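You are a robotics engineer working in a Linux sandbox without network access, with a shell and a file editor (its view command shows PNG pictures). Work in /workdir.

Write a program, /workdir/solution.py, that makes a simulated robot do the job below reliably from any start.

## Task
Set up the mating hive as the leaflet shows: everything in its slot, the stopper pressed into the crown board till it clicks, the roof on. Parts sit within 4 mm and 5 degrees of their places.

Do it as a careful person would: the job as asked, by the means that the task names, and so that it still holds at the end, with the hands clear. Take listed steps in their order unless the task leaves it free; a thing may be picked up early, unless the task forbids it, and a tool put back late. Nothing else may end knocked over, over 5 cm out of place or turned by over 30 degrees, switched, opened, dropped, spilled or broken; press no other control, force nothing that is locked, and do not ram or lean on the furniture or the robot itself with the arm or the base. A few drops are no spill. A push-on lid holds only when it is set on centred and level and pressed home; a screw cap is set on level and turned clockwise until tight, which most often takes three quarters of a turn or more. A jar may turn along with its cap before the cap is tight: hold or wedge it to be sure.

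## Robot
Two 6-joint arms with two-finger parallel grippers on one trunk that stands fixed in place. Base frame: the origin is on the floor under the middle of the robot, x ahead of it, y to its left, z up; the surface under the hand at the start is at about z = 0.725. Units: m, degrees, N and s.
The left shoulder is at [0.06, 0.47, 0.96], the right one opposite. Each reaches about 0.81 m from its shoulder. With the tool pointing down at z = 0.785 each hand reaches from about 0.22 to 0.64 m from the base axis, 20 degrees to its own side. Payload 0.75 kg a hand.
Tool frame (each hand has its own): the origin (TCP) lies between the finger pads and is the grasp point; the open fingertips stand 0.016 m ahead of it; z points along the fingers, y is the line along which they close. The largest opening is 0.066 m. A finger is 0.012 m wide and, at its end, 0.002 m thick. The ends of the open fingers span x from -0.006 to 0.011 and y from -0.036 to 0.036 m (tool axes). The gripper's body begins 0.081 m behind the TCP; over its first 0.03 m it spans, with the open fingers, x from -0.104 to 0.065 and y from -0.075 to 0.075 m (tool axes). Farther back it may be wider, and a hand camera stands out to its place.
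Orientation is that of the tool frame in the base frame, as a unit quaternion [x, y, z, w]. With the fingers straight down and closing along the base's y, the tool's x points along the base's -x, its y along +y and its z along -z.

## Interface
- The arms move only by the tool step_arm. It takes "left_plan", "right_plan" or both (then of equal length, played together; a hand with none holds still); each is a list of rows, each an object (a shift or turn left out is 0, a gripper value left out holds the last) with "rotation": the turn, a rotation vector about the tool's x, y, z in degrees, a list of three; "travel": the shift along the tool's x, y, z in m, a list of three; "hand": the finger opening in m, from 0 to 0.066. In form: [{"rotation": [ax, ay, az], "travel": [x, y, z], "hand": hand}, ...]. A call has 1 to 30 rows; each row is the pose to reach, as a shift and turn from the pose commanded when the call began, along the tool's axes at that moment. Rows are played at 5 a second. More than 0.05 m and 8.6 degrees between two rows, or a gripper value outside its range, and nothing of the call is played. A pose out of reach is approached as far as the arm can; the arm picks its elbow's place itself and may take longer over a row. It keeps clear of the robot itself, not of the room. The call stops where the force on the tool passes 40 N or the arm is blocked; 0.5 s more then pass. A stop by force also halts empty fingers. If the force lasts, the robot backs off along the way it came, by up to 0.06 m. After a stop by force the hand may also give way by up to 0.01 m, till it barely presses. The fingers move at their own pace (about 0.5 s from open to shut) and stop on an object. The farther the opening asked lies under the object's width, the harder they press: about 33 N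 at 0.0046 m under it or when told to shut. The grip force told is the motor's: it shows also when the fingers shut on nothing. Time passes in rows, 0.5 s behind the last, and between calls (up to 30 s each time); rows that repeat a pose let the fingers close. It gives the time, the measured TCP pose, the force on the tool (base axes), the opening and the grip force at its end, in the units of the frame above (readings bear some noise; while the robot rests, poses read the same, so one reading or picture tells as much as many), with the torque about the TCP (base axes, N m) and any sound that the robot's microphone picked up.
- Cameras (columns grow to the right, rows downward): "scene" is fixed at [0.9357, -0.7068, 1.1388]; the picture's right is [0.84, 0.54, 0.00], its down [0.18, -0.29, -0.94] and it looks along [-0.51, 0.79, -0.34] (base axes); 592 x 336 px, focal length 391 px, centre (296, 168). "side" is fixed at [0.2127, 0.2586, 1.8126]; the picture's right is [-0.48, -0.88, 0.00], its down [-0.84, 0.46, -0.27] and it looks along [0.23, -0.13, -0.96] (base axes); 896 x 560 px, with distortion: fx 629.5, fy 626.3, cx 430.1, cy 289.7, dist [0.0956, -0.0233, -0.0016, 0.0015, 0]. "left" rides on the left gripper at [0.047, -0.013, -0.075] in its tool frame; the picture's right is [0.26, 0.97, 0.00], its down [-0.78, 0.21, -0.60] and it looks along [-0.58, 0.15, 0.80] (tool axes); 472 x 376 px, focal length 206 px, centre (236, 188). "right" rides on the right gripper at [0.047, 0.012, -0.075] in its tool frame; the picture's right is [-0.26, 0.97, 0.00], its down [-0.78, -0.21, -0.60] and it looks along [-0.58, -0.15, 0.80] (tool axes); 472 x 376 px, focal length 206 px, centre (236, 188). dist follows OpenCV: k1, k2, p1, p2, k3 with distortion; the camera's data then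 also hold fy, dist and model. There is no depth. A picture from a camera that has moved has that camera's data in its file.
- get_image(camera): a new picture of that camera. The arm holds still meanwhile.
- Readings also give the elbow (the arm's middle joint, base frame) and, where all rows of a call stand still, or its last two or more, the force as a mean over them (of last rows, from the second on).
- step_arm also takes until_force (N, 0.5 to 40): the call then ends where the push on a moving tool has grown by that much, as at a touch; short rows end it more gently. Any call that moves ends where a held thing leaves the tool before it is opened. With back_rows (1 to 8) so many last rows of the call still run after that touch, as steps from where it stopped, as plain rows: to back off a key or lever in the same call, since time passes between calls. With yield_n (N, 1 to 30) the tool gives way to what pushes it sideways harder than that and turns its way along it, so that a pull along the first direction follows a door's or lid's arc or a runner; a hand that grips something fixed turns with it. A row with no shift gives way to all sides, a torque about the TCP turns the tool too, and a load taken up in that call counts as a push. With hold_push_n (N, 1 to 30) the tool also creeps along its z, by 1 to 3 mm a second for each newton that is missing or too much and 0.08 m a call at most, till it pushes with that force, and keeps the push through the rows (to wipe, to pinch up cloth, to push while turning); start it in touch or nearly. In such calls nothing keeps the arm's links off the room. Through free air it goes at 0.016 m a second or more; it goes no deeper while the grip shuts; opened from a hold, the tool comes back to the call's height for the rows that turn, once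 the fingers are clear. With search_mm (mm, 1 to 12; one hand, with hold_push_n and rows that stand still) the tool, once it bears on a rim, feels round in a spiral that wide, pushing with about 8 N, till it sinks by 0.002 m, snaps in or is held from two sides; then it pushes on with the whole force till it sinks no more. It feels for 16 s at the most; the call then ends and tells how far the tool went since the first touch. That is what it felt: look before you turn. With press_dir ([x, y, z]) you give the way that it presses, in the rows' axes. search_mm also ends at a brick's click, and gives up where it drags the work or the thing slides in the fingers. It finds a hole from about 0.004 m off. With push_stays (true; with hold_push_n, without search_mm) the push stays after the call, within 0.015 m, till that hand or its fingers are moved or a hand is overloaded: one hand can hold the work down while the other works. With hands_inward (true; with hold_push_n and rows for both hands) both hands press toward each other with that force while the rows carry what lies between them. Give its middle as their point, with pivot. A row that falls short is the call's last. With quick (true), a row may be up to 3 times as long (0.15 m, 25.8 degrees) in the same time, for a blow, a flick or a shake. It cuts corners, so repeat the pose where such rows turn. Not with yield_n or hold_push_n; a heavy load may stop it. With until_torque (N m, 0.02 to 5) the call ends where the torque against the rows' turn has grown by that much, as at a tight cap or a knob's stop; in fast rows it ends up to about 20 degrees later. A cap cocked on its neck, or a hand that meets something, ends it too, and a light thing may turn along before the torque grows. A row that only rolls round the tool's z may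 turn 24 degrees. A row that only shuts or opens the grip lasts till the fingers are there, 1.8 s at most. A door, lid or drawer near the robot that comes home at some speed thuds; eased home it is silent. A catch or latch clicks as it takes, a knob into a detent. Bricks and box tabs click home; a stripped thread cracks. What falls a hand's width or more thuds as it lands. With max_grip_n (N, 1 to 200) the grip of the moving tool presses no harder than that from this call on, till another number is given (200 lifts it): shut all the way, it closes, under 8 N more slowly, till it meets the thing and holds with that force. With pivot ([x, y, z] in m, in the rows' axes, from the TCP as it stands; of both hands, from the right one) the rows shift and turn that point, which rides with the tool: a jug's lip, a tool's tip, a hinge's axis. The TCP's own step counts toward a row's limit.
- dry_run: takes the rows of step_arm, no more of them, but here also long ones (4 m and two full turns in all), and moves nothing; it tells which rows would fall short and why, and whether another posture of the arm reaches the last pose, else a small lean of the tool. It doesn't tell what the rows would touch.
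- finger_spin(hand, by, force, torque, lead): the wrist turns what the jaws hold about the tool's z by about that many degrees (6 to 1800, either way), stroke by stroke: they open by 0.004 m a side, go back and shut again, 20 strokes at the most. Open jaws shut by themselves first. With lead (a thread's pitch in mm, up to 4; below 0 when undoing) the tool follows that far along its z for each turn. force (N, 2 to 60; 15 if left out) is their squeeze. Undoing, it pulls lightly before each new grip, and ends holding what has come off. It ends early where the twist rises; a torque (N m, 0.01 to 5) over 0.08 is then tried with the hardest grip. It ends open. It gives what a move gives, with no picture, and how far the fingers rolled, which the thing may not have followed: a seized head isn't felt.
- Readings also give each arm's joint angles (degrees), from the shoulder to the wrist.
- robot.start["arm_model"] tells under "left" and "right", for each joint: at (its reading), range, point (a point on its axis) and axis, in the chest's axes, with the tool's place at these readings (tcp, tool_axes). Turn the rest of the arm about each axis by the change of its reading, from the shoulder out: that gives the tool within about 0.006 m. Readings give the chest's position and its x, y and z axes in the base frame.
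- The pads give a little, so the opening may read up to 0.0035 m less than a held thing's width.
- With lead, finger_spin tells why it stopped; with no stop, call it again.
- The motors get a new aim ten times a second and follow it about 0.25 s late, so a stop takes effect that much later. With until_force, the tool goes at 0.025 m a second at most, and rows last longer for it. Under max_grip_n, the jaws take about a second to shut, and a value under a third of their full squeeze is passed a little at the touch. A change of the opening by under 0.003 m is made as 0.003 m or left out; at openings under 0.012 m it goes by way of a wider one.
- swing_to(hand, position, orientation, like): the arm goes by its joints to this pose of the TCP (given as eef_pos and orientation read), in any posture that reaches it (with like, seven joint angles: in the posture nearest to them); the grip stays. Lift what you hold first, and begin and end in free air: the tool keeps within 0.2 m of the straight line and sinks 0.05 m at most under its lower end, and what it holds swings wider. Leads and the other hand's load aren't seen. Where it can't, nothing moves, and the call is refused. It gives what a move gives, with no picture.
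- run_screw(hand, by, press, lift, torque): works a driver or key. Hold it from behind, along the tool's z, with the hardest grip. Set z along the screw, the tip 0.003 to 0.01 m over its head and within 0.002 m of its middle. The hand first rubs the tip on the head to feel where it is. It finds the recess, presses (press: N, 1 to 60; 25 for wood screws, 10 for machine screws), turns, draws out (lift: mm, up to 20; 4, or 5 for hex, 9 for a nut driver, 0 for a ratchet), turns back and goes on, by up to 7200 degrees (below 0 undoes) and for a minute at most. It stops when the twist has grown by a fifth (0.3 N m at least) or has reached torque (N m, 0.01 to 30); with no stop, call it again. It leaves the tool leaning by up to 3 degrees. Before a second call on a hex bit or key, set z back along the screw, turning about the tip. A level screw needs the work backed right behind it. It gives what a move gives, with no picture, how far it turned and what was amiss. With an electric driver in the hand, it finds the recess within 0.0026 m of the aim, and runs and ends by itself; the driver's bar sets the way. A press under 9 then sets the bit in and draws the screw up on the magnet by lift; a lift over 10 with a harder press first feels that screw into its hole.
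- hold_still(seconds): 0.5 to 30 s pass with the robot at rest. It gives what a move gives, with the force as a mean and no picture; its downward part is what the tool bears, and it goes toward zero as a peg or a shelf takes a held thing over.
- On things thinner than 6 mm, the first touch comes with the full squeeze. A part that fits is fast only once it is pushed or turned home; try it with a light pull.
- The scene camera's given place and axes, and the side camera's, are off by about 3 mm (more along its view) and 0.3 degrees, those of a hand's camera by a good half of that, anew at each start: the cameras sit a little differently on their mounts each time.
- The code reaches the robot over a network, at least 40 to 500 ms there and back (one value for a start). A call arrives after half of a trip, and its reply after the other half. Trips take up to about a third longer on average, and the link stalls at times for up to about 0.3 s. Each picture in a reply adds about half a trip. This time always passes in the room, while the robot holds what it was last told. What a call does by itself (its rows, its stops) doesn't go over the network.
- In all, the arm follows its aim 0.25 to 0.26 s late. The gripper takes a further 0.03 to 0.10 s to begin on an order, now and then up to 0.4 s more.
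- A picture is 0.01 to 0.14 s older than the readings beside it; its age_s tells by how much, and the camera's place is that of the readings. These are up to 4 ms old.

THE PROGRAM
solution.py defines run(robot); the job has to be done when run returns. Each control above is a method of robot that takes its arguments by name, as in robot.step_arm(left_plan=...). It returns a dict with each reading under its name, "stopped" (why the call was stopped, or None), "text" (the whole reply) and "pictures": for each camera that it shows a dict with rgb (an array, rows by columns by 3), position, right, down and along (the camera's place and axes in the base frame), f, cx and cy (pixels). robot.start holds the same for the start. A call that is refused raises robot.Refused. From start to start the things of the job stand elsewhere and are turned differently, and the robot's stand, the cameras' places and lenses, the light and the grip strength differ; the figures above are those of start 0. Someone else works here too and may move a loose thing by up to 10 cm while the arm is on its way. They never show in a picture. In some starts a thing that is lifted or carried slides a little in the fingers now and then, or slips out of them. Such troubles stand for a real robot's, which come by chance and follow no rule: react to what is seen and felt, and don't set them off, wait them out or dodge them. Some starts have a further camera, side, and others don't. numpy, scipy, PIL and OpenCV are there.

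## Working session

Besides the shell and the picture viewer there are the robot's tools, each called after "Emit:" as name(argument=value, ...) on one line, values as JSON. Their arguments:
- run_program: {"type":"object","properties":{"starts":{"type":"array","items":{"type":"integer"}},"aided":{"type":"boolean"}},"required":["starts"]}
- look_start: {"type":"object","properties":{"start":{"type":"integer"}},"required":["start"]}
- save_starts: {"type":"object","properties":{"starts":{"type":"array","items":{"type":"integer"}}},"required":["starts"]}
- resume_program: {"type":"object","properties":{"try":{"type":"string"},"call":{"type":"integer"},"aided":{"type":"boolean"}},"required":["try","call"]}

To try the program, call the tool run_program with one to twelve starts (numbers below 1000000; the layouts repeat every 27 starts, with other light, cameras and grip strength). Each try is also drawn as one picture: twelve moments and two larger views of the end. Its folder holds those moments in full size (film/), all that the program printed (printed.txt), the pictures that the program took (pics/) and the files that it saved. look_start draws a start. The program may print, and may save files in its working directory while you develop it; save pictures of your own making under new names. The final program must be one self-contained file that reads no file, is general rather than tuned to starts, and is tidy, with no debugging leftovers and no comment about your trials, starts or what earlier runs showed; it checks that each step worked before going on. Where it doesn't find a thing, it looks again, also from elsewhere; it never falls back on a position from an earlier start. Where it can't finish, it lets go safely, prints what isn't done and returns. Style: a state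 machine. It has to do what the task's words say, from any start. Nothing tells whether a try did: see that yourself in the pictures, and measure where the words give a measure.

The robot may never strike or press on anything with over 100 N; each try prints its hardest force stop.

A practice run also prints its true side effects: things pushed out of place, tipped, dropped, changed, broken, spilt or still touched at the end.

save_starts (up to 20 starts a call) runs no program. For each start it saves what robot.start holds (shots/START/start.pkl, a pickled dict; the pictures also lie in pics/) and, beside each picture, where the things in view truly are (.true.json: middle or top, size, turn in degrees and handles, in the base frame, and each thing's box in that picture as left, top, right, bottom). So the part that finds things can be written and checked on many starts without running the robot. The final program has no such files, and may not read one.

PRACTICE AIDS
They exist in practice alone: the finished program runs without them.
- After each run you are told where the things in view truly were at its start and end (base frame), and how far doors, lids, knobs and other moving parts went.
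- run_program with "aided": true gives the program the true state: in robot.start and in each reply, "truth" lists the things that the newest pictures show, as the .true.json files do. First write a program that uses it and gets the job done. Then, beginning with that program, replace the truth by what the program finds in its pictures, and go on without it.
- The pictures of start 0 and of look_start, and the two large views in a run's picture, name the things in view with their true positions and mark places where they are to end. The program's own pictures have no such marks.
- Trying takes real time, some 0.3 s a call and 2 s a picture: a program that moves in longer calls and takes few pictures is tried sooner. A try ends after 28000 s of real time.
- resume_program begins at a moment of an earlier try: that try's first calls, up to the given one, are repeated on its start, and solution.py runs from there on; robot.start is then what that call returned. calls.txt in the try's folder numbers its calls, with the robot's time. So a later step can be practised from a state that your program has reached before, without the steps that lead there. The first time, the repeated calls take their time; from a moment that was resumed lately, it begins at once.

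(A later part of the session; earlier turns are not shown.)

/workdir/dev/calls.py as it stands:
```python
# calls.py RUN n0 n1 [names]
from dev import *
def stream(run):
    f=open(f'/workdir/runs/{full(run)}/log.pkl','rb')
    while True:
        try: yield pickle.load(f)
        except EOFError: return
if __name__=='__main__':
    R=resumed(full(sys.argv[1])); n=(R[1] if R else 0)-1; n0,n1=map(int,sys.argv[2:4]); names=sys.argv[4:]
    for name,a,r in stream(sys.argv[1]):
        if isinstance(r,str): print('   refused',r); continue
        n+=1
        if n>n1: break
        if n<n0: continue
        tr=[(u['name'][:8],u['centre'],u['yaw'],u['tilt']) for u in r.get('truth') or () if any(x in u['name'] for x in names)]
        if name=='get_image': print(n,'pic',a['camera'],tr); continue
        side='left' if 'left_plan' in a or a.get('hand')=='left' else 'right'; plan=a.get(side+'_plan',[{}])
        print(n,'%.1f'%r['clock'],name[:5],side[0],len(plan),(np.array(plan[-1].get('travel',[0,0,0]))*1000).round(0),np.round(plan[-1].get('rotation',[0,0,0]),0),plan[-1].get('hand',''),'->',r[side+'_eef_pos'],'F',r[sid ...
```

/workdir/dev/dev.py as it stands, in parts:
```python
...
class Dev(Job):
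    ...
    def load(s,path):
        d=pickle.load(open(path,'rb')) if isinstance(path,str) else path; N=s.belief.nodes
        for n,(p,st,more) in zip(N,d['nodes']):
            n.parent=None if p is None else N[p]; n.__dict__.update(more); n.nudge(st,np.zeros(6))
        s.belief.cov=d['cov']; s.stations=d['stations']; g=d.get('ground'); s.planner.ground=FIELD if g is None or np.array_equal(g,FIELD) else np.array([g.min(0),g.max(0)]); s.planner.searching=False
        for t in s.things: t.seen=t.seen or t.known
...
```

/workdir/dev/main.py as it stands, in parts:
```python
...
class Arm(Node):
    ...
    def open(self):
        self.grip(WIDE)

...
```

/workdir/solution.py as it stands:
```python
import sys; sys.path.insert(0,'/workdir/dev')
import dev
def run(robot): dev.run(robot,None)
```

```bash
cd /workdir/dev; python calls.py 052_start1003 571 600 | grep -v pic | cut -c1-200; sed -n 241,262p ../runs/052_start1003/log.txt | cut -c1-220; python - <<'E'
from dev import *
for run,a,b in (('052_start1003',570,665),('052_start1006',580,745)):
    f=open(f'/workdir/runs/{run}/log.pkl','rb'); n=-1; last=None
    while True:
        try: name,arg,rep=pickle.load(f)
        except EOFError: break
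        n+=1
        if a<=n<=b and isinstance(rep,dict):
            if rep.get('heard'): print(n,'heard',rep['heard'])
            s=[u for u in rep.get('truth') or () if u['name']=='stopper']; c=[u for u in rep.get('truth') or () if u['name']=='crown board']
            if s:
                t=(tuple(s[0]['centre']),s[0]['tilt'],c and (c[0]['centre'],c[0]['tilt']))
                if t!=last: print(n,t)
                last=t
    print()
E
```

```text
571 1257.5 step_ r 5 [ 0. -1. 13.] [ 0.  1. -0.]  -> [0.3406, -0.0124, 0.8627] F [0.6, 0.2, 4.2] w 0.0239 33.2 [] 
574 1261.1 step_ r 6 [ 1. -2.  3.] [0. 0. 0.]  -> [0.3406, -0.0123, 0.8624] F [-4.3, -7.1, 6.1] w 0.0239 33.2 [] 
575 1263.1 step_ r 6 [ 1. -1. 12.] [0. 1. 0.]  -> [0.3407, -0.0125, 0.8609] F [1.7, 2.6, 15.3] w 0.0239 33.2 [] 
576 1265.2 step_ r 6 [ 1. -1. 10.] [0. 1. 0.]  -> [0.3403, -0.0127, 0.86] F [-0.4, 1.6, 22.1] w 0.0238 33.1 [] 
577 1267.2 step_ r 6 [ 1. -1.  8.] [0. 1. 0.]  -> [0.3404, -0.0127, 0.8599] F [-3.6, -5.2, 23.3] w 0.0238 32.7 [] 
578 1269.2 step_ r 6 [ 1. -1.  8.] [0. 1. 0.]  -> [0.3405, -0.0128, 0.8597] F [2.9, 3.5, 36.0] w 0.0238 33.2 [] 
579 1271.3 step_ r 6 [ -3.   3. -32.] [-0. -4. -0.]  -> [0.3401, -0.0124, 0.86] F [-0.9, -0.7, 11.8] w 0.0238 32.5 [] 
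580 1273.1 step_ r 3 [0 0 0] [0 0 0] 0.04 -> [0.3396, -0.0116, 0.8598] F [-1.8, -1.5, 8.1] w 0.0394 0.0 [] 
581 1274.8 step_ r 4 [-1.  3. -5.] [-0. -1. -1.]  -> [0.3395, -0.0115, 0.8599] F [-4.7, -7.0, 3.8] w 0.0394 0.1 [] 
582 1276.6 step_ r 3 [0 0 0] [0 0 0] 0.044399999999999995 -> [0.3394, -0.0113, 0.8599] F [-3.8, -7.5, 3.2] w 0.0443 0.1 [] 
583 1279.2 step_ r 9 [ -0.  -0. -45.] [-0. -0. -0.]  -> [0.3422, -0.0063, 0.8998] F [-6.0, -7.8, -1.2] w 0.0445 0.0 [] 
584 1281.3 step_ r 6 [ 14.   3. -32.] [-0. -1. -0.]  -> [0.3388, -0.0122, 0.9193] F [6.5, 9.3, -0.1] w 0.0445 0.1 [] 
585 1282.9 step_ r 3 [0 0 0] [0 0 0] 0.066 -> [0.3386, -0.0129, 0.9194] F [2.8, 4.6, -0.2] w 0.0655 0.0 [] 
588 1286.6 step_ r 3 [0 0 0] [0 0 0] 0.013 -> [0.338, -0.0141, 0.9217] F [-0.2, -0.7, -1.4] w 0.0137 0.1 [] 
589 1288.9 step_ r 7 [-9. -5. 50.] [0. 2. 0.]  -> [0.3416, -0.0122, 0.8849] F [-1.9, -4.2, 0.4] w 0.0137 0.1 [] 
590 1290.5 step_ r 4 [  1.   5. -19.] [-0. -2. -0.]  -> [0.3407, -0.011, 0.889] F [-1.7, -1.4, -2.3] w 0.0137 0.1 [] 
591 1292.6 step_ r 6 [-1. -1.  9.] [ 0. -0. -0.]  -> [0.3415, -0.0091, 0.8841] F [5.2, 7.6, 0.0] w 0.0137 0.1 [] 
592 1294.6 step_ r 6 [-1. -3. 24.] [-0.  2.  0.]  -> [0.3414, -0.0102, 0.8757] F [-3.2, -5.5, 3.8] w 0.0137 0.0 [] 
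593 1296.6 step_ r 6 [ 1. -1. 12.] [0. 1. 0.]  -> [0.3422, -0.0092, 0.8748] F [-1.3, -0.3, 14.0] w 0.0137 0.0 [] 
594 1298.7 step_ r 6 [ 1. -1. 10.] [0. 1. 0.]  -> [0.3419, -0.0096, 0.8746] F [-2.0, -3.6, 20.5] w 0.0137 0.0 [] 
595 1300.7 step_ r 6 [ 1. -1.  8.] [0. 1. 0.]  -> [0.3418, -0.0096, 0.8744] F [3.6, 5.0, 29.7] w 0.0137 0.1 [] 
596 1302.8 step_ r 6 [ 1. -1.  8.] [0. 1. 0.]  -> [0.3417, -0.0097, 0.8743] F [-1.4, -1.6, 30.4] w 0.0137 0.1 [] 
597 1304.8 step_ r 6 [ -3.   3. -34.] [-0. -4. -0.]  -> [0.3418, -0.0089, 0.875] F [-4.7, -5.5, 9.4] w 0.0137 0.1 [] 
598 1307.1 step_ r 7 [ 11.   6. -68.] [ 0. -2. -1.]  -> [0.3403, -0.0092, 0.9243] F [-1.5, -2.3, -1.8] w 0.0137 0.1 [] 
599 1311.3 step_ r 16 [ 106. -137. -100.] [-1. -6. 15.]  -> [0.4108, -0.1643, 1.0299] F [5.9, 4.9, 2.1] w 0.0137 0.1 [] 
600 1315.3 step_ r 15 [ 208. -123.  -53.] [ 2. -8. 22.]  -> [0.3408, -0.3954, 1.0917] F [3.6, 1.1, 3.3] w 0.0137 0.1 [] 
 616  1347s match lr stoppe 0.25/38 hive 0.55/466 board 0.55/352 | off [ 1.1 -1.1 34.3] [-3.2  0.2 -0. ]  0.7s stoppe[-3.  4. -2.] y-15 t3/14 hive[-4.  2.  0.] y+1 t0/0
 618  1353s    lower True [-0.9 -0.1 -0.7] miss 0.9 F [0.7, -1.5, 2.4]
 620  1353s match lr hive 0.54/397 board 0.59/285  0.6s hive[-3.  2.  0.] y+1 t0/0 board[-3.  3.  0.] y+1 t0/0
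 626  1364s    lower True [ 0.2 -0.7  1.2] miss 0.9 F [0.1, -1.7, 1.3]
 628  1364s match lr hive 0.55/372 board 0.58/266  0.6s hive[-4.  2.  0.] y+1 t0/0 board[-4.  3.  0.] y+1 t0/0
 642  1390s match lr stoppe 0.29/20 hive 0.59/528 board 0.57/385 | off [ 1.8  0.6 -4.3] [-0.8 -1.  -0.5]  0.7s stoppe[-4.  4. -3.] y-14 t1/13 hive[-3.  2.  0.] y+1 t0/0
   [648] heard: snap
Taking the hive roof
 650  1408s take left hive roof tilt 0 q [-25.  12. 136.   0.  33.  70.] w 20.0
 654  1418s match l roof 0.71/250  0.2s roof[-9.  3. -0.] y+1 t0/0
 657  1423s match l roof 0.68/173  0.1s roof[-9.  5. -0.] y+1 t0/0
 660  1430s    lower True [0.8 0.4 0.4] miss 0.9 F [-0.2, 0.5, -2.7]
 661  1431s    width 19.6
 664  1436s match l roof 0.63/114  0.1s roof[-10.   5.   0.] y+1 t0/0
 669  1449s match lr roof 0.65/380 hive 0.33/153 | off [ 0.4  1.1 47.6] [ 0.3 -0.4  0.3]  0.5s roof[-4.  3. -1.] y+2 t1/1 hive[-4.  3.  0.] y+1 t0/0
 674  1460s    lower True [ 0.9 -1.3 -2.1] miss 1.9 F [-4.4, 7.4, -2.3]
 676  1460s match lr roof 0.67/357 hive 0.55/58 | off [-1.2  1.  16.7] [0.  0.1 0.1]  0.4s roof[-5.  4. -2.] y+1 t0/0 hive[-4.  3.  0.] y+1 t0/0
 678  1465s    lower True [-0.  -0.1 -0.5] miss 0.5 F [0.6, -1.5, 0.2]
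 680  1465s match lr roof 0.64/332 hive 0.57/52 | off [ 0.2  0.5 -0.6] [ 0.1 -0.1 -0.1]  0.4s roof[-4.  4. -1.] y+1 t0/0 hive[-4.  3.  0.] y+1 t0/0
 687  1476s match lr roof 0.66/459 hive 0.59/52 | off [ 0.1  0.6 -0.6] [-0.2 -0.1 -0.1]  0.4s roof[-4.  4. -1.] y+1 t0/0 hive[-4.  3.  0.] y+1 t0/0
The hive is set up
 690  1493s END placed ['slide', 'exclud', 'feeder', 'fr1', 'fr2', 'fr3', 'fr4', 'board', 'stoppe', 'roof'] real 1358s
570 ((0.335, -0.009, 0.858), 9, ([0.335, -0.01, 0.848], 0))
571 ((0.335, -0.009, 0.851), 9, ([0.334, -0.009, 0.848], 0))
574 ((0.335, -0.009, 0.85), 9, ([0.334, -0.009, 0.848], 0))
575 ((0.335, -0.009, 0.849), 9, ([0.334, -0.009, 0.848], 0))
576 ((0.334, -0.009, 0.848), 7, ([0.334, -0.009, 0.848], 0))
577 ((0.334, -0.009, 0.848), 6, ([0.334, -0.009, 0.848], 0))
580 ((0.333, -0.009, 0.848), 0, ([0.334, -0.009, 0.848], 0))
592 ((0.333, -0.009, 0.848), 1, ([0.334, -0.009, 0.848], 0))
593 ((0.333, -0.009, 0.848), 6, ([0.334, -0.009, 0.848], 0))
594 ((0.333, -0.009, 0.848), 7, ([0.334, -0.009, 0.848], 0))
595 ((0.333, -0.009, 0.848), 7, ([0.333, -0.01, 0.848], 0))
597 ((0.333, -0.009, 0.848), 8, ([0.333, -0.01, 0.848], 0))
598 ((0.333, -0.009, 0.846), 12, ([0.333, -0.01, 0.848], 0))
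608 ((0.333, -0.01, 0.846), 15, ([0.334, -0.01, 0.848], 0))
609 ((0.333, -0.01, 0.867), 15, ([0.334, -0.01, 0.848], 0))
610 ((0.333, -0.009, 0.904), 15, ([0.334, -0.01, 0.848], 0))
611 ((0.333, -0.009, 0.905), 15, ([0.334, -0.01, 0.848], 0))
612 ((0.334, -0.009, 0.906), 15, ([0.334, -0.01, 0.848], 0))
613 ((0.334, -0.009, 0.908), 15, ([0.334, -0.01, 0.848], 0))
614 ((0.334, -0.01, 0.884), 14, ([0.334, -0.01, 0.848], 0))
617 ((0.334, -0.011, 0.871), 14, ([0.334, -0.01, 0.848], 0))
618 ((0.333, -0.011, 0.859), 15, ([0.334, -0.01, 0.848], 0))
621 ((0.335, -0.01, 0.86), 15, ([0.334, -0.01, 0.848], 0))
622 ((0.335, -0.013, 0.862), 15, ([0.334, -0.01, 0.848], 0))
623 ((0.333, -0.011, 0.858), 15, ([0.334, -0.01, 0.848], 0))
624 ((0.333, -0.01, 0.859), 15, ([0.334, -0.01, 0.848], 0))
625 ((0.334, -0.012, 0.855), 15, ([0.334, -0.01, 0.848], 0))
626 ((0.334, -0.012, 0.853), 15, ([0.334, -0.01, 0.848], 0))
629 ((0.334, -0.011, 0.851), 15, ([0.334, -0.01, 0.848], 0))
630 ((0.333, -0.01, 0.847), 13, ([0.334, -0.01, 0.848], 0))
631 ((0.333, -0.01, 0.846), 11, ([0.333, -0.01, 0.848], 0))
632 ((0.333, -0.01, 0.846), 12, ([0.333, -0.01, 0.848], 0))
633 ((0.332, -0.01, 0.846), 11, ([0.333, -0.01, 0.848], 0))
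634 ((0.332, -0.009, 0.846), 11, ([0.333, -0.01, 0.848], 0))
635 ((0.334, -0.011, 0.847), 12, ([0.335, -0.011, 0.848], 0))
637 ((0.334, -0.011, 0.847), 13, ([0.335, -0.011, 0.848], 0))
646 ((0.334, -0.011, 0.847), 7, ([0.335, -0.011, 0.849], 0))
647 ((0.334, -0.01, 0.847), 4, ([0.334, -0.011, 0.849], 0))
648 heard snap
648 ((0.335, -0.011, 0.848), 0, ([0.335, -0.011, 0.848], 0))
649 ((0.335, -0.011, 0.848), 0, ([0.334, -0.011, 0.848], 0))
650 ((0.334, -0.011, 0.848), 0, ([0.334, -0.011, 0.848], 0))

580 ((0.399, 0.011, 0.852), 3, ([0.399, 0.01, 0.848], 0))
581 ((0.399, 0.011, 0.852), 3, ([0.399, 0.01, 0.849], 0))
582 ((0.399, 0.011, 0.852), 3, ([0.399, 0.01, 0.848], 0))
583 ((0.399, 0.01, 0.85), 1, ([0.399, 0.01, 0.848], 0))
585 ((0.399, 0.01, 0.85), 0, ([0.399, 0.01, 0.848], 0))
588 ((0.399, 0.01, 0.868), 1, ([0.399, 0.01, 0.848], 0))
589 ((0.399, 0.01, 0.896), 0, ([0.399, 0.01, 0.848], 0))
591 ((0.4, 0.011, 0.898), 0, ([0.399, 0.01, 0.848], 0))
592 ((0.399, 0.01, 0.896), 0, ([0.399, 0.01, 0.848], 0))
593 ((0.398, 0.012, 0.888), 1, ([0.399, 0.01, 0.848], 0))
596 ((0.397, 0.011, 0.874), 1, ([0.399, 0.01, 0.848], 0))
597 ((0.397, 0.011, 0.859), 1, ([0.399, 0.01, 0.848], 0))
600 ((0.398, 0.011, 0.853), 1, ([0.399, 0.01, 0.848], 0))
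601 ((0.399, 0.01, 0.851), 1, ([0.399, 0.01, 0.848], 0))
602 ((0.398, 0.011, 0.853), 1, ([0.399, 0.01, 0.848], 0))
605 ((0.398, 0.009, 0.85), 1, ([0.398, 0.009, 0.848], 0))
611 ((0.398, 0.007, 0.85), 0, ([0.398, 0.007, 0.848], 0))
624 ((0.397, 0.007, 0.849), 6, ([0.398, 0.007, 0.848], 0))
625 ((0.397, 0.007, 0.849), 8, ([0.398, 0.007, 0.848], 0))
627 ((0.397, 0.007, 0.849), 9, ([0.398, 0.007, 0.848], 0))
628 ((0.397, 0.007, 0.845), 21, ([0.398, 0.007, 0.848], 0))
629 ((0.397, 0.007, 0.846), 18, ([0.398, 0.007, 0.848], 0))
630 ((0.397, 0.007, 0.847), 11, ([0.398, 0.007, 0.848], 0))
643 ((0.399, 0.006, 0.848), 11, ([0.399, 0.007, 0.848], 0))
644 ((0.398, 0.007, 0.867), 11, ([0.399, 0.007, 0.848], 0))
645 ((0.399, 0.006, 0.897), 11, ([0.399, 0.007, 0.848], 0))
647 ((0.399, 0.006, 0.899), 11, ([0.399, 0.007, 0.848], 0))
648 ((0.4, 0.005, 0.901), 11, ([0.399, 0.007, 0.848], 0))
649 ((0.4, 0.005, 0.903), 11, ([0.399, 0.007, 0.848], 0))
650 ((0.387, 0.022, 0.988), 12, ([0.399, 0.007, 0.848], 0))
651 ((0.372, 0.051, 1.037), 19, ([0.399, 0.007, 0.848], 0))
652 ((0.401, 0.007, 0.88), 13, ([0.399, 0.007, 0.848], 0))
655 ((0.402, 0.007, 0.866), 12, ([0.399, 0.007, 0.848], 0))
656 ((0.4, 0.007, 0.855), 11, ([0.399, 0.007, 0.848], 0))
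659 ((0.4, 0.008, 0.851), 10, ([0.4, 0.007, 0.848], 0))
660 ((0.4, 0.008, 0.85), 10, ([0.4, 0.007, 0.848], 0))
661 ((0.401, 0.007, 0.85), 10, ([0.4, 0.006, 0.848], 0))
664 ((0.402, 0.006, 0.88), 10, ([0.4, 0.006, 0.848], 0))
665 ((0.401, 0.007, 0.882), 10, ([0.4, 0.006, 0.848], 0))
666 ((0.402, 0.007, 0.882), 10, ([0.4, 0.006, 0.848], 0))
667 ((0.403, 0.006, 0.878), 10, ([0.4, 0.006, 0.848], 0))
668 ((0.401, 0.007, 0.878), 10, ([0.4, 0.006, 0.848], 0))
669 ((0.401, 0.007, 0.879), 10, ([0.4, 0.006, 0.848], 0))
671 ((0.4, 0.007, 0.867), 8, ([0.4, 0.006, 0.848], 0))
672 ((0.4, 0.006, 0.855), 7, ([0.4, 0.006, 0.848], 0))
675 ((0.401, 0.006, 0.851), 7, ([0.401, 0.005, 0.848], 0))
676 ((0.401, 0.006, 0.851), 8, ([0.401, 0.005, 0.848], 0))
677 ((0.401, 0.006, 0.851), 7, ([0.401, 0.005, 0.848], 0))
680 ((0.402, 0.004, 0.88), 7, ([0.401, 0.005, 0.848], 0))
681 ((0.403, 0.003, 0.88), 7, ([0.401, 0.005, 0.848], 0))
682 ((0.401, 0.006, 0.881), 7, ([0.401, 0.005, 0.848], 0))
683 ((0.402, 0.005, 0.879), 7, ([0.401, 0.005, 0.848], 0))
684 ((0.402, 0.005, 0.881), 7, ([0.401, 0.005, 0.848], 0))
687 ((0.402, 0.005, 0.871), 7, ([0.401, 0.005, 0.848], 0))
688 ((0.4, 0.006, 0.867), 7, ([0.401, 0.005, 0.848], 0))
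689 ((0.404, 0.006, 0.856), 7, ([0.401, 0.005, 0.848], 0))
690 ((0.404, 0.005, 0.855), 7, ([0.401, 0.005, 0.848], 0))
691 ((0.401, 0.005, 0.855), 7, ([0.401, 0.005, 0.848], 0))
694 ((0.401, 0.005, 0.856), 7, ([0.401, 0.005, 0.848], 0))
695 ((0.401, 0.006, 0.855), 7, ([0.401, 0.005, 0.848], 0))
696 ((0.402, 0.006, 0.855), 7, ([0.401, 0.005, 0.848], 0))
698 ((0.401, 0.005, 0.849), 7, ([0.401, 0.005, 0.848], 0))
702 ((0.399, 0.005, 0.847), 8, ([0.4, 0.005, 0.849], 0))
703 ((0.399, 0.005, 0.846), 9, ([0.4, 0.005, 0.848], 0))
704 ((0.399, 0.005, 0.846), 10, ([0.399, 0.005, 0.848], 0))
705 ((0.398, 0.005, 0.846), 12, ([0.399, 0.005, 0.848], 0))
707 ((0.399, 0.005, 0.846), 11, ([0.399, 0.005, 0.848], 0))
718 ((0.399, 0.005, 0.847), 7, ([0.399, 0.005, 0.848], 0))
719 ((0.4, 0.005, 0.847), 2, ([0.399, 0.005, 0.848], 0))
720 heard snap
720 ((0.4, 0.005, 0.848), 0, ([0.399, 0.005, 0.848], 0))
722 ((0.4, 0.005, 0.848), 0, ([0.4, 0.005, 0.848], 0))
```

```bash
cd /workdir/dev; python calls.py 052_start1006 580 632 | grep -v pic | cut -c1-200; sed -n 223,260p ../runs/052_start1006/log.txt | cut -c1-200
```

```text
580 942.7 step_ r 5 [ 7. -4. 26.] [ 2.  1. -0.]  -> [0.4006, 0.0099, 0.8626] F [1.2, 1.2, 1.8] w 0.0238 33.3 [] 
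583 945.5 step_ r 6 [ 3. -3.  7.] [ 1.  1. -0.]  -> [0.4005, 0.0093, 0.8605] F [-0.4, 0.0, 5.6] w 0.0238 32.2 [] 
584 947.2 step_ r 6 [ 5. -4. 13.] [ 1.  1. -0.]  -> [0.4005, 0.0093, 0.8603] F [-1.5, -2.2, 15.7] w 0.0238 33.1 [] 
585 949.0 step_ r 6 [ 4. -3. 11.] [ 1.  1. -0.]  -> [0.4006, 0.0093, 0.8601] F [1.0, -0.3, 23.0] w 0.0238 32.8 [] 
586 950.8 step_ r 6 [ 3. -3.  9.] [ 1.  1. -0.]  -> [0.4007, 0.0093, 0.86] F [3.3, 2.5, 30.5] w 0.0238 32.7 [] 
587 952.5 step_ r 6 [ 3. -3.  9.] [ 1.  1. -0.]  -> [0.4006, 0.0094, 0.8604] F [-2.2, -1.3, 2.8] w 0.0238 32.8 [] stopped in row 6 (right hand): the force on the tool passed 
588 954.5 step_ r 7 [ -6.   3. -31.] [-1. -0. -0.]  -> [0.4004, 0.0093, 0.8787] F [1.0, 0.8, -3.3] w 0.0238 33.5 [] 
589 956.5 step_ r 7 [ -6.   1. -30.] [-0. -0. -0.]  -> [0.4008, 0.0094, 0.9071] F [1.4, 1.2, -3.3] w 0.0238 32.5 [] 
591 960.2 step_ l 12 [ 68.   9. -65.] [ -8. -11.  37.]  -> [0.307, 0.2124, 0.9881] F [4.4, -0.6, -0.9] w 0.0658 0.1 [] 
592 961.0 swing r 1 [0 0 0] [0 0 0]  -> [0.4007, 0.0092, 0.9067] F [2.5, 4.5, -0.4] w 0.0238 33.4 [] 
593 962.5 step_ r 5 [3. 2. 3.] [-1. -1.  0.]  -> [0.3993, 0.0105, 0.8984] F [6.6, 10.5, -0.1] w 0.0238 32.5 [] 
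596 965.3 step_ r 6 [ 7. -4. 32.] [ 2.  1. -0.]  -> [0.3986, 0.0102, 0.8848] F [-0.2, 0.1, 1.1] w 0.0238 33.2 [] 
597 967.1 step_ r 6 [ 3. -1. 14.] [0. 0. 0.]  -> [0.3983, 0.0104, 0.8698] F [-2.3, -2.8, 1.0] w 0.0238 33.2 [] 
600 969.5 step_ r 5 [ 0. -1.  8.] [-0.  0.  0.]  -> [0.3992, 0.0105, 0.8637] F [-0.9, 0.2, 1.5] w 0.0238 33.2 [] 
601 970.9 step_ r 4 [ 0. -0.  1.] [ 0.  0. -0.]  -> [0.4002, 0.0093, 0.8617] F [0.4, 0.7, 1.1] w 0.0238 33.3 [] 
602 972.2 step_ r 4 [ -3.   5. -22.] [-2. -1.  0.]  -> [0.3995, 0.0096, 0.8632] F [1.8, 1.0, -3.1] w 0.0238 33.3 [] 
605 974.7 step_ r 6 [ 8. -9. 27.] [ 3.  1. -1.]  -> [0.399, 0.0078, 0.8603] F [2.6, 4.8, 9.5] w 0.0238 32.3 [] 
606 976.5 step_ r 6 [ 5. -4. 13.] [ 1.  1. -0.]  -> [0.399, 0.0078, 0.8602] F [4.1, 3.9, 15.8] w 0.0238 33.3 [] 
607 978.2 step_ r 6 [ 4. -3. 11.] [ 1.  1. -0.]  -> [0.3992, 0.0078, 0.8601] F [-1.4, -4.9, 21.5] w 0.0238 33.4 [] 
608 980.0 step_ r 6 [ 3. -3.  9.] [ 1.  1. -0.]  -> [0.3992, 0.0078, 0.86] F [1.2, 0.1, 29.5] w 0.0238 32.8 [] 
609 981.8 step_ r 6 [ 3. -3.  9.] [ 1.  1. -0.]  -> [0.3993, 0.0078, 0.8599] F [4.4, 5.8, 37.4] w 0.0238 33.2 [] 
610 983.5 step_ r 6 [-13.   8. -37.] [-4. -2.  1.]  -> [0.399, 0.0076, 0.8603] F [6.1, 7.9, 11.2] w 0.0238 33.2 [] 
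611 984.9 step_ r 3 [0 0 0] [0 0 0] 0.04 -> [0.3974, 0.0084, 0.8604] F [2.7, 4.1, 10.4] w 0.0392 0.1 [] 
612 986.2 step_ r 4 [ -7.   8. -30.] [-4. -2.  0.]  -> [0.3962, 0.0064, 0.8623] F [5.5, 8.4, -0.8] w 0.0398 0.0 [] 
613 987.4 step_ r 3 [0 0 0] [0 0 0] 0.0448 -> [0.3958, 0.0061, 0.8627] F [0.7, 1.7, -1.5] w 0.0448 0.1 [] 
614 989.8 step_ r 9 [  1.  -1. -44.] [-0.  0. -0.]  -> [0.3873, 0.006, 0.9023] F [0.0, 0.7, -2.5] w 0.0448 0.0 [] 
615 991.5 step_ r 6 [ -4.   1. -20.] [-0. -0. -0.]  -> [0.3876, 0.0069, 0.925] F [0.2, 0.0, -1.6] w 0.0448 0.1 [] 
616 992.9 step_ r 3 [0 0 0] [0 0 0] 0.066 -> [0.3877, 0.0073, 0.9277] F [-0.7, 0.2, -1.3] w 0.0658 0.1 [] 
619 995.4 step_ r 3 [0 0 0] [0 0 0] 0.013 -> [0.3875, 0.0076, 0.9285] F [3.9, 5.7, 1.2] w 0.0134 0.1 [] 
620 997.4 step_ r 7 [ 1. -6. 58.] [ 2.  1. -0.]  -> [0.3943, 0.0076, 0.89] F [-0.1, 0.2, 3.0] w 0.0134 0.0 [] 
621 998.7 step_ r 4 [-1. -0.  1.] [ 0. -0.  0.]  -> [0.3947, 0.0061, 0.8846] F [-4.4, -6.1, -0.8] w 0.0134 0.0 [] 
622 1000.1 step_ r 4 [ -5.   3. -21.] [-2. -1.  0.]  -> [0.3954, 0.0054, 0.8867] F [2.6, 3.5, -1.5] w 0.0134 0.0 [] 
623 1001.8 step_ r 6 [ 6. -4. 26.] [ 2.  1. -0.]  -> [0.3959, 0.0065, 0.881] F [1.6, 1.5, 1.8] w 0.0134 0.1 [] 
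624 1003.6 step_ r 6 [ 6. -4. 12.] [ 1.  1. -0.]  -> [0.3939, 0.0062, 0.8762] F [0.9, 2.5, 12.6] w 0.0134 0.3 [] 
625 1005.4 step_ r 6 [ 5. -4. 13.] [ 1.  1. -0.]  -> [0.3934, 0.006, 0.876] F [-3.5, -4.4, 16.7] w 0.0134 0.3 [] 
626 1007.1 step_ r 6 [ 4. -3. 11.] [ 1.  1. -0.]  -> [0.3935, 0.0061, 0.8757] F [0.4, 0.7, 27.1] w 0.0134 0.2 [] 
627 1008.9 step_ r 6 [ 3. -3.  9.] [ 1.  1. -0.]  -> [0.3932, 0.0061, 0.8756] F [-1.1, -0.1, 31.4] w 0.0134 0.3 [] 
628 1010.6 step_ r 6 [ 3. -3.  9.] [ 1.  1. -0.]  -> [0.3911, 0.0058, 0.8711] F [-3.7, -5.0, 28.6] w 0.0134 0.4 [] 
629 1012.4 step_ r 6 [ -7.   9. -35.] [-4. -2.  0.]  -> [0.3906, 0.0057, 0.8719] F [1.8, 2.4, 11.0] w 0.0134 0.0 [] 
630 1014.5 step_ r 8 [-23.   8. -75.] [-4. -3.  0.]  -> [0.395, 0.0055, 0.9168] F [0.8, 2.1, -2.0] w 0.0134 0.1 [] 
631 1019.9 step_ r 23 [ -58. -385. -187.] [  0.   7. -21.]  -> [0.3466, -0.3906, 1.0953] F [4.0, 1.3, 0.8] w 0.0134 0.0 [] 
632 1024.5 step_ l 20 [-10. -50.  90.] [ -2.  34. 115.]  -> [0.328, 0.1163, 0.9802] F [-3.5, 3.4, -1.1] w 0.0658 0.0 [] 
 654  1074s match lr stoppe 0.17/39 hive 0.56/435 board 0.54/347 | off [-1.1  1.9 35.6] [ 2.  -0.1  0. ]  0.6s stoppe[-4. -2.  4.] y-44 t2/13 hive[-3. -1. -0.] y-0 t0/0
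 656  1078s    lower True [-0.5 -0.7  0.4] miss 0.9 F [-0.7, 1.3, 1.5]
 658  1078s match lr hive 0.54/376 board 0.55/286  0.5s hive[-3. -1. -0.] y-0 t0/0 board[-3. -2.  1.] y-0 t0/0
 661  1084s    lower False [ 0.2 -0.5  3.1] miss 1.2 F [-2.8, 3.5, 8.8]
 663  1084s match lr hive 0.54/359 board 0.57/283  0.5s hive[-3. -1. -0.] y-0 t0/0 board[-2. -1.  1.] y-0 t0/0
 670  1091s match lr stoppe 0.23/37 hive 0.54/433 board 0.53/346 | off [-1.   1.4 33.1] [ 3.8 -2.4  0.1]  0.7s stoppe[-3. -2.  2.] y-44 t5/10 hive[-3. -1. -0.] y-0 t0/0
 672  1095s    lower True [-0.3 -0.1  0.1] miss 0.3 F [-4.0, 6.9, -0.6]
 674  1095s match lr hive 0.55/396 board 0.52/269  0.5s hive[-3. -1. -0.] y-0 t0/0 board[-3. -1.  1.] y-0 t0/0
 677  1100s    lower False [ 0.  -0.8  3.2] miss 1.4 F [-6.8, 8.1, 5.2]
 679  1100s match lr hive 0.54/374 board 0.55/233  0.4s hive[-3. -1. -0.] y-0 t0/0 board[-3. -1.  1.] y-0 t0/0
 686  1108s match lr stoppe 0.26/43 hive 0.56/421 board 0.52/349 | off [-1.6  1.5 35.6] [0.4 0.2 0.1]  0.7s stoppe[-3. -1.  3.] y-43 t0/7 hive[-3. -1. -0.] y-0 t0/0
 691  1117s    lower True [-0.9 -0.6 -0.2] miss 1.1 F [8.1, -8.7, -0.4]
 693  1117s match lr hive 0.56/408 board 0.54/256  0.6s hive[-3. -1. -0.] y-0 t0/0 board[-2. -1.  1.] y-0 t0/0
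 698  1125s    lower True [-0.6  0.   1.8] miss 0.9 F [2.5, -3.2, 8.9]
 700  1125s match lr hive 0.55/368 board 0.55/256  0.5s hive[-3. -1. -0.] y-0 t0/0 board[-2. -1.  1.] y-0 t0/0
 714  1146s match lr stoppe 0.54/26 hive 0.55/546 board 0.58/290 | off [ 1.6  1.  -3.7] [-0.3  1.2 -1. ]  0.8s stoppe[-3. -1. -2.] y-44 t1/11 hive[-3. -1. -0.] y-0 t0/0
   [720] heard: snap
Taking the hive roof
 722  1160s take left hive roof tilt 10 q [-26.  15. 131. -18.  31.  78.] w 20.0
 726  1172s match l roof 0.71/221  0.2s roof[-2. -2. -0.] y+1 t0/0
 729  1176s match l roof 0.70/179  0.1s roof[-2. -2. -0.] y+1 t0/0
 731  1180s    lower True [-0.  -0.1  0. ] miss 0.2 F [0.7, -0.6, 2.0]
 732  1181s    width 19.6
 735  1185s match l roof 0.61/137  0.1s roof[-2. -1.  0.] y+1 t0/0
 740  1196s match lr roof 0.60/290 hive 0.44/64 | off [ 0.8  1.6 51.9] [ 0.4 -0.2 -0.6]  0.4s roof[-4. -2. -2.] y-0 t0/0 hive[-4. -2. -0.] y-0 t0/0
 746  1206s    lower False [ 0.9 -1.1  5. ] miss 3.2 F [0.1, 0.0, -5.6]
 748  1206s match lr roof 0.64/243 hive 0.86/30 | off [-1.7  1.8 24.4] [ 0.5  0.8 -0. ]  0.4s roof[-4. -2. -1.] y-0 t1/1 hive[-4. -2. -0.] y-0 t0/0
 754  1212s match lr roof 0.65/234 hive 0.87/30 | off [ 0.6 -0.4 18.2] [-0.3 -0.1 -0.1]  0.3s roof[-5. -3. -0.] y-0 t0/0 hive[-4. -2. -0.] y-0 t0/0
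 757  1217s    lower True [ 0.5 -0.   1.1] miss 1.1 F [-0.7, -0.6, 0.1]
 759  1217s match lr roof 0.64/229 hive 0.87/27 | off [-0.2  0.3  0.9] [ 0.1  0.1 -0.2]  0.4s roof[-4. -3. -0.] y-0 t0/0 hive[-4. -2. -0.] y-0 t0/0
 766  1226s match lr roof 0.67/350 hive 0.88/27 | off [ 0.3  0.2 -0.5] [ 0.1 -0.1 -0.2]  0.4s roof[-4. -3. -1.] y-0 t0/0 hive[-4. -2. -0.] y-0 t0/0
The hive is set up
 769  1240s END placed ['slide', 'exclud', 'feeder', 'fr1', 'fr2', 'fr3', 'fr4', 'board', 'stoppe', 'roof'] real 1138s
```

```bash
cd /workdir/dev; cat w1.py | head -30; cat > sp.py <<'E'
from dev import *
import glob
for d in sorted(sum((glob.glob(f'/workdir/runs/{p}*') for p in sys.argv[1:]),[])):
    run=os.path.basename(d)
    if not os.path.exists(d+'/log.txt'): continue
    txt=open(d+'/log.txt').read()
    m=re.search(r'(\d+) +\d+s take (\w+) stopper tilt (\d+)',txt)
    if not m: continue
    n0=int(m[1]); f=open(d+'/log.pkl','rb'); n=-1; rows=[]; S=None; side=m[2]; grip=None; first=None; snap=None
    while True:
        try: name,arg,rep=pickle.load(f)
        except EOFError: break
        if not isinstance(rep,dict): continue
        n+=1
        if n<n0: continue
        s=[u for u in rep.get('truth') or () if u['name']=='stopper']
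        if s: S=s[0]
        if name=='get_image' or S is None: continue
        for sd in ('left','right'):
            if rep[sd+'_grasp_force']>20 and .02<rep[sd+'_width']<.028:
                z=rep[sd+'_eef_pos'][2]; F=rep[sd+'_ft_force'][2]
                if grip is None: grip=round((z-S['centre'][2])*1000,1)
                if S['centre'][2]<.853 and S['centre'][2]>.84 and F>5 and not snap: rows.append('%.0fN:%.1f/%.0f/%d'%(F,z*1000-850,S['centre'][2]*1000-850,S['tilt']))
        if 'snap' in str(rep.get('heard')): snap=n; rows.append('SNAP'); break
    print(run,'tilt',m[3],'grip dz',grip,' '.join(rows[:9]))
E
timeout 560 python sp.py 050 051 052
```

```text
from dev import *
def load_snap(run,n):
    f=open(f'/workdir/runs/{full(run)}/snaps.pkl','rb')
    while True:
        d=pickle.load(f)
        if d['n']==n: break
    class R:
        start=read_first('028_start7'); n=0; clock=0; truth=[]
        class Refused(Exception): pass
    job=Dev(R()); job.load(d); job.part=d['part'] is not None and job.things[d['part']]
    for t in job.things:
        if isinstance(t.parent,Arm): t.parent.load=t; t.parent.mass=t.mass; t.parent.load_grip=None
    return job
if __name__=='__main__':
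    job=load_snap('039',295); part=job.part; arm=job.arm=part.parent; job.goal=job.planner.goal_for(arm,part,arm.width); other=job.planner.other(arm)
    tools=[job.site(part)@s@job.goal@inv(part.T) for s in (part.stops[0],part.stops[1],EYE)]
    print([leeway(arm.shoulder,T) for T in tools],other.q)
    def go(a,T,must=True):
        r=job.planner.route(a,joints_for(a.shoulder,T)); print('go',T[:3,3],r is not None, a.boxes(joints_for(a.shoulder,T)).gaps(EYE,arm.boxes())); return r is not None
    job.go=go; other.open=lambda:0; job.park=lambda a:0
    for k in range(5): print(len(job.watch(tools)))
050_start108 tilt 45 grip dz 16.3 10N:14.7/0/1 17N:14.5/-1/0 21N:11.6/-2/0 SNAP
050_start113 tilt 15 grip dz 13.8 7N:12.3/0/3 17N:11.5/-1/3 22N:10.8/-2/3 SNAP
050_start121 tilt 15 grip dz 14.3 13N:11.7/-1/1 18N:11.5/-1/1 21N:10.3/-2/1 SNAP
050_start122 tilt 15 grip dz 12.0 11N:12.0/0/1 16N:11.8/-1/1 20N:10.3/-2/0 SNAP
050_start23 tilt 0 grip dz 14.7 12N:13.2/-1/6 16N:11.6/-2/4 SNAP
050_start24 tilt 15 grip dz 13.4 9N:10.8/0/4 16N:9.3/-2/3 SNAP
050_start26 tilt 15 grip dz 13.9 11N:11.3/-1/3 16N:10.3/-2/2 SNAP
051_start25 tilt 0 grip dz 16.0 9N:15.8/0/4 17N:14.9/-1/4 20N:14.0/-2/0 SNAP
051_start47 tilt 15 grip dz 14.5 8N:12.1/0/4 15N:11.3/-1/3 20N:9.8/-2/0 SNAP
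051_start48 tilt 0 grip dz 15.1 10N:14.2/0/5 8N:14.0/0/4 17N:12.8/-1/4 22N:12.1/-2/2 SNAP
051_start49 tilt 15 grip dz 12.5 9N:13.4/0/1 15N:13.1/-1/0 21N:11.5/-2/0 SNAP
051_start50 tilt 0 grip dz 14.4 8N:14.8/0/3 16N:14.0/-1/3 23N:13.3/-2/3 SNAP
051_start51 tilt 0 grip dz 15.5 10N:15.3/0/1 16N:15.1/-1/1 21N:14.0/-2/1 SNAP
051_start52 tilt 0 grip dz 13.6 8N:14.6/0/2 15N:14.0/-1/2 22N:13.1/-2/2 SNAP
051_start79 tilt 0 grip dz 15.4 9N:16.6/0/4 16N:15.1/-2/3 SNAP
052_start1001 tilt 0 grip dz 12.2 6N:11.1/0/2 14N:10.6/-1/2 21N:9.7/-2/1 SNAP
052_start1002 tilt 30 grip dz 17.0 10N:11.3/0/3 16N:10.7/-1/1 23N:9.7/-1/1 29N:9.5/-1/1 32N:9.3/-1/1 11N:9.7/0/1 SNAP
052_start1003 tilt 0 grip dz 13.7 6N:12.4/0/9 15N:10.9/-1/9 22N:10.0/-2/7 23N:9.9/-2/6 36N:9.7/-2/6 12N:10.0/-2/6 5N:9.4/-4/15 10N:14.5/1/15 15N:9.7/-3/13
052_start1005 tilt 0 grip dz 12.3 6N:12.3/0/4 15N:11.5/-1/3 19N:10.8/-2/1 SNAP
052_start1006 tilt 15 grip dz 11.6 6N:10.5/0/1 16N:10.3/0/1 23N:10.1/0/0 30N:10.0/0/0 10N:10.3/0/1 16N:10.2/0/1 22N:10.1/0/1 30N:10.0/0/1 37N:9.9/0/1
052_start1007 tilt 30 grip dz 9.8 7N:15.6/0/1 20N:15.3/-1/1 28N:15.0/-1/1 34N:14.9/-1/2 35N:14.8/-1/2 12N:15.1/-1/3 SNAP
052_start1008 tilt 45 grip dz 13.1 9N:10.8/0/1 16N:10.3/-1/1 22N:8.9/-2/1 SNAP
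052_start1009 tilt 30 grip dz 13.8 9N:9.6/1/9 20N:9.4/1/9 23N:9.3/0/9 27N:9.3/0/8 32N:9.3/0/8 12N:9.3/1/8 SNAP
052_start1010 tilt 15 grip dz 10.1 9N:10.5/0/3 16N:9.8/-1/3 21N:8.8/-2/3 SNAP
052_start1011 tilt 30 grip dz 14.8 8N:9.5/0/6 16N:8.7/-1/6 21N:8.6/-1/6 28N:8.2/-1/5 37N:7.9/-2/4 9N:8.6/-1/4 SNAP
052_start1012 tilt 15 grip dz 13.5 7N:15.4/0/1 17N:14.3/-2/1 SNAP
```

```bash
cd /workdir/runs; for r in 052_start1009 052_start1011; do echo "== $r"; grep -n -B5 -A3 "^Trouble" $r/log.txt | cut -c1-240; done
```

```text
== 052_start1009
39-  56   232s    lower True [0.4 0.2 0.4] miss 0.5 F [-1.5, -0.5, 1.2]
40-  57   234s    width 48.8
41-  60   237s match r slide 0.27/54  0.1s slide[ 4. -8. -1.] y-11 t64/65
42-Laying it where it is easier to take
43-   [61] heard: thud | stopped in row 19 (right hand): the held thing left the tool; the commanded pose is now the measured one
44:Trouble: the right arm was stopped (stopped in row 19 (right hand): the held thing left the tool; the commanded pose is now the measured one)
45-  66   257s match l hive 0.50/312 leafle 0.68/102 board 0.55/158  0.4s hive[ 7. -3.  0.] y-0 t0/0 roof[10. -5. -0.] y-0 t0/0
46-  68   262s match l hive 0.48/303 roof 0.64/139 leafle 0.86/48 holder 0.72/83 board 0.46/62 feeder 0.58/56 holder 0.72/58 fr1 0.65/72  0.7s hive[ 7. -4.  0.] y-0 t0/0 roof[10. -4. -0.] y-0 t0/0
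47-  68   262s spot entrance slide 2 True 0.46/139 [0.51 0.03 0.74] 7.8s slide[ 8. -5.  0.] y+0 t90/90
--
102- 223   587s match l feeder 0.64/214  0.1s feeder[ 6. -2.  0.] y-1 t0/0
103- 225   592s    lower True [0.  0.  0.5] miss 0.2 F [-3.8, 8.1, 1.2]
104- 226   593s    width 7.5
105- 229   597s match l feeder 0.44/132  0.2s feeder[ 6. -2. -0.] y+0 t0/0
106-   [231] stopped in row 7 (left hand): the arm was blocked; the commanded pose is now the measured one
107:Trouble: the left arm was stopped (stopped in row 7 (left hand): the arm was blocked; the commanded pose is now the measured one)
108- 233   606s match l feeder 0.39/127  0.1s feeder[ 7. -2. -0.] y+0 t11/10
109-   [236] stopped in row 6 (left hand): the arm was blocked; the commanded pose is now the measured one
110:Trouble: the left arm was stopped (stopped in row 6 (left hand): the arm was blocked; the commanded pose is now the measured one)
111- 239   618s match l feeder 0.40/129  0.1s feeder[ 6. -2.  0.] y-0 t14/14
112- 245   630s match lr feeder 0.52/243 hive 0.49/305 | off [  1.7   1.3 128.6] [-0.1 -0.3  0.3]  0.5s feeder[ 8. -2.  1.] y+1 t0/0 hive[ 8. -2.  0.] y+0 t0/0
113- 249   637s    lower True [ 0.3 -0.4  1. ] miss 1.3 F [0.3, -0.8, -0.9]
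--
128- 289   687s match r holder 0.63/182 fr1 0.44/128 fr2 0.60/152 fr3 0.63/198 fr4 0.65/205  0.7s holder[ 3. -1.  0.] y+0 t0/0 holder[ 6. -1.  0.] y+0 t0/0
129- 292   692s match r fr1 0.35/127 holder 0.50/95  0.3s fr1[ 0. -0.  1.] y-0 t1/0 holder[ 1. -1.  0.] y-0 t0/0
130- 296   700s    lower True [-0.6  0.4  1.3] miss 0.9 F [-2.7, -2.6, 0.9]
131- 297   701s    width 17.2
132-   [299] stopped in row 4 (right hand): the held thing left the tool; the commanded pose is now the measured one
133:Trouble: the right arm was stopped (stopped in row 4 (right hand): the held thing left the tool; the commanded pose is now the measured one)
134- 303   712s match r leafle 0.71/42 holder 0.69/36 stoppe 0.48/33 LOST ['frame holder'] 0.8s hive[ 8. -3.  0.] y+0 t0/0 roof[10. -3. -0.] y-0 t0/0
135- 305   716s match r leafle 0.45/154 holder 0.58/187 LOST ['stopper'] 0.6s hive[ 8. -3.  0.] y+0 t0/0 roof[10. -3. -0.] y-0 t0/0
136- 305   716s spot frame holder 2 True 0.40/397 [ 0.51 -0.23  0.74] 4.4s holder[ 6. -2.  0.] y-0 t0/0
== 052_start1011
73- 163   391s    lower True [-0.4 -0.  -1.7] miss 0.9 F [-3.9, -4.0, -0.7]
74- 165   391s match rl exclud 0.45/133 hive 0.71/1052 | off [-0.6  0.2 94.7] [-0.1  0.   0.1]  0.6s exclud[-5.  2.  1.] y+0 t0/1 hive[-6.  1.  0.] y+0 t0/0
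75- 171   405s    lower True [0.2 0.1 0.9] miss 0.7 F [0.2, 0.7, 2.0]
76- 173   405s match rl exclud 0.31/48 hive 0.69/685 | off [0.  2.6 0.9] [ 0.5 -0.1  0.6]  0.5s exclud[-5.  3.  1.] y+1 t0/0 hive[-6.  1.  0.] y+0 t0/0
77- 181   419s match rl exclud 0.49/136 hive 0.71/1063 | off [-0.2  5.3  1.3] [ 0.4 -0.3  0.4]  0.7s exclud[-2.  5.  1.] y+1 t0/0 hive[-6.  1.  0.] y+0 t0/0
78:Trouble: the queen excluder is not in its place
79-Taking the queen excluder
80- 181   419s take right queen excluder tilt 30 q [50. 49. 63.  4. 38. -7.] w 4.0
81- 185   431s match r hive 0.75/607 exclud 0.41/66 fr1 0.71/130 | off [-0.   4.4  0.8] [ 0.6 -0.2  0.4]  0.5s hive[-6.  1.  0.] y+0 t0/0 feeder[-3.  4.  0.] y+1 t0/0
```

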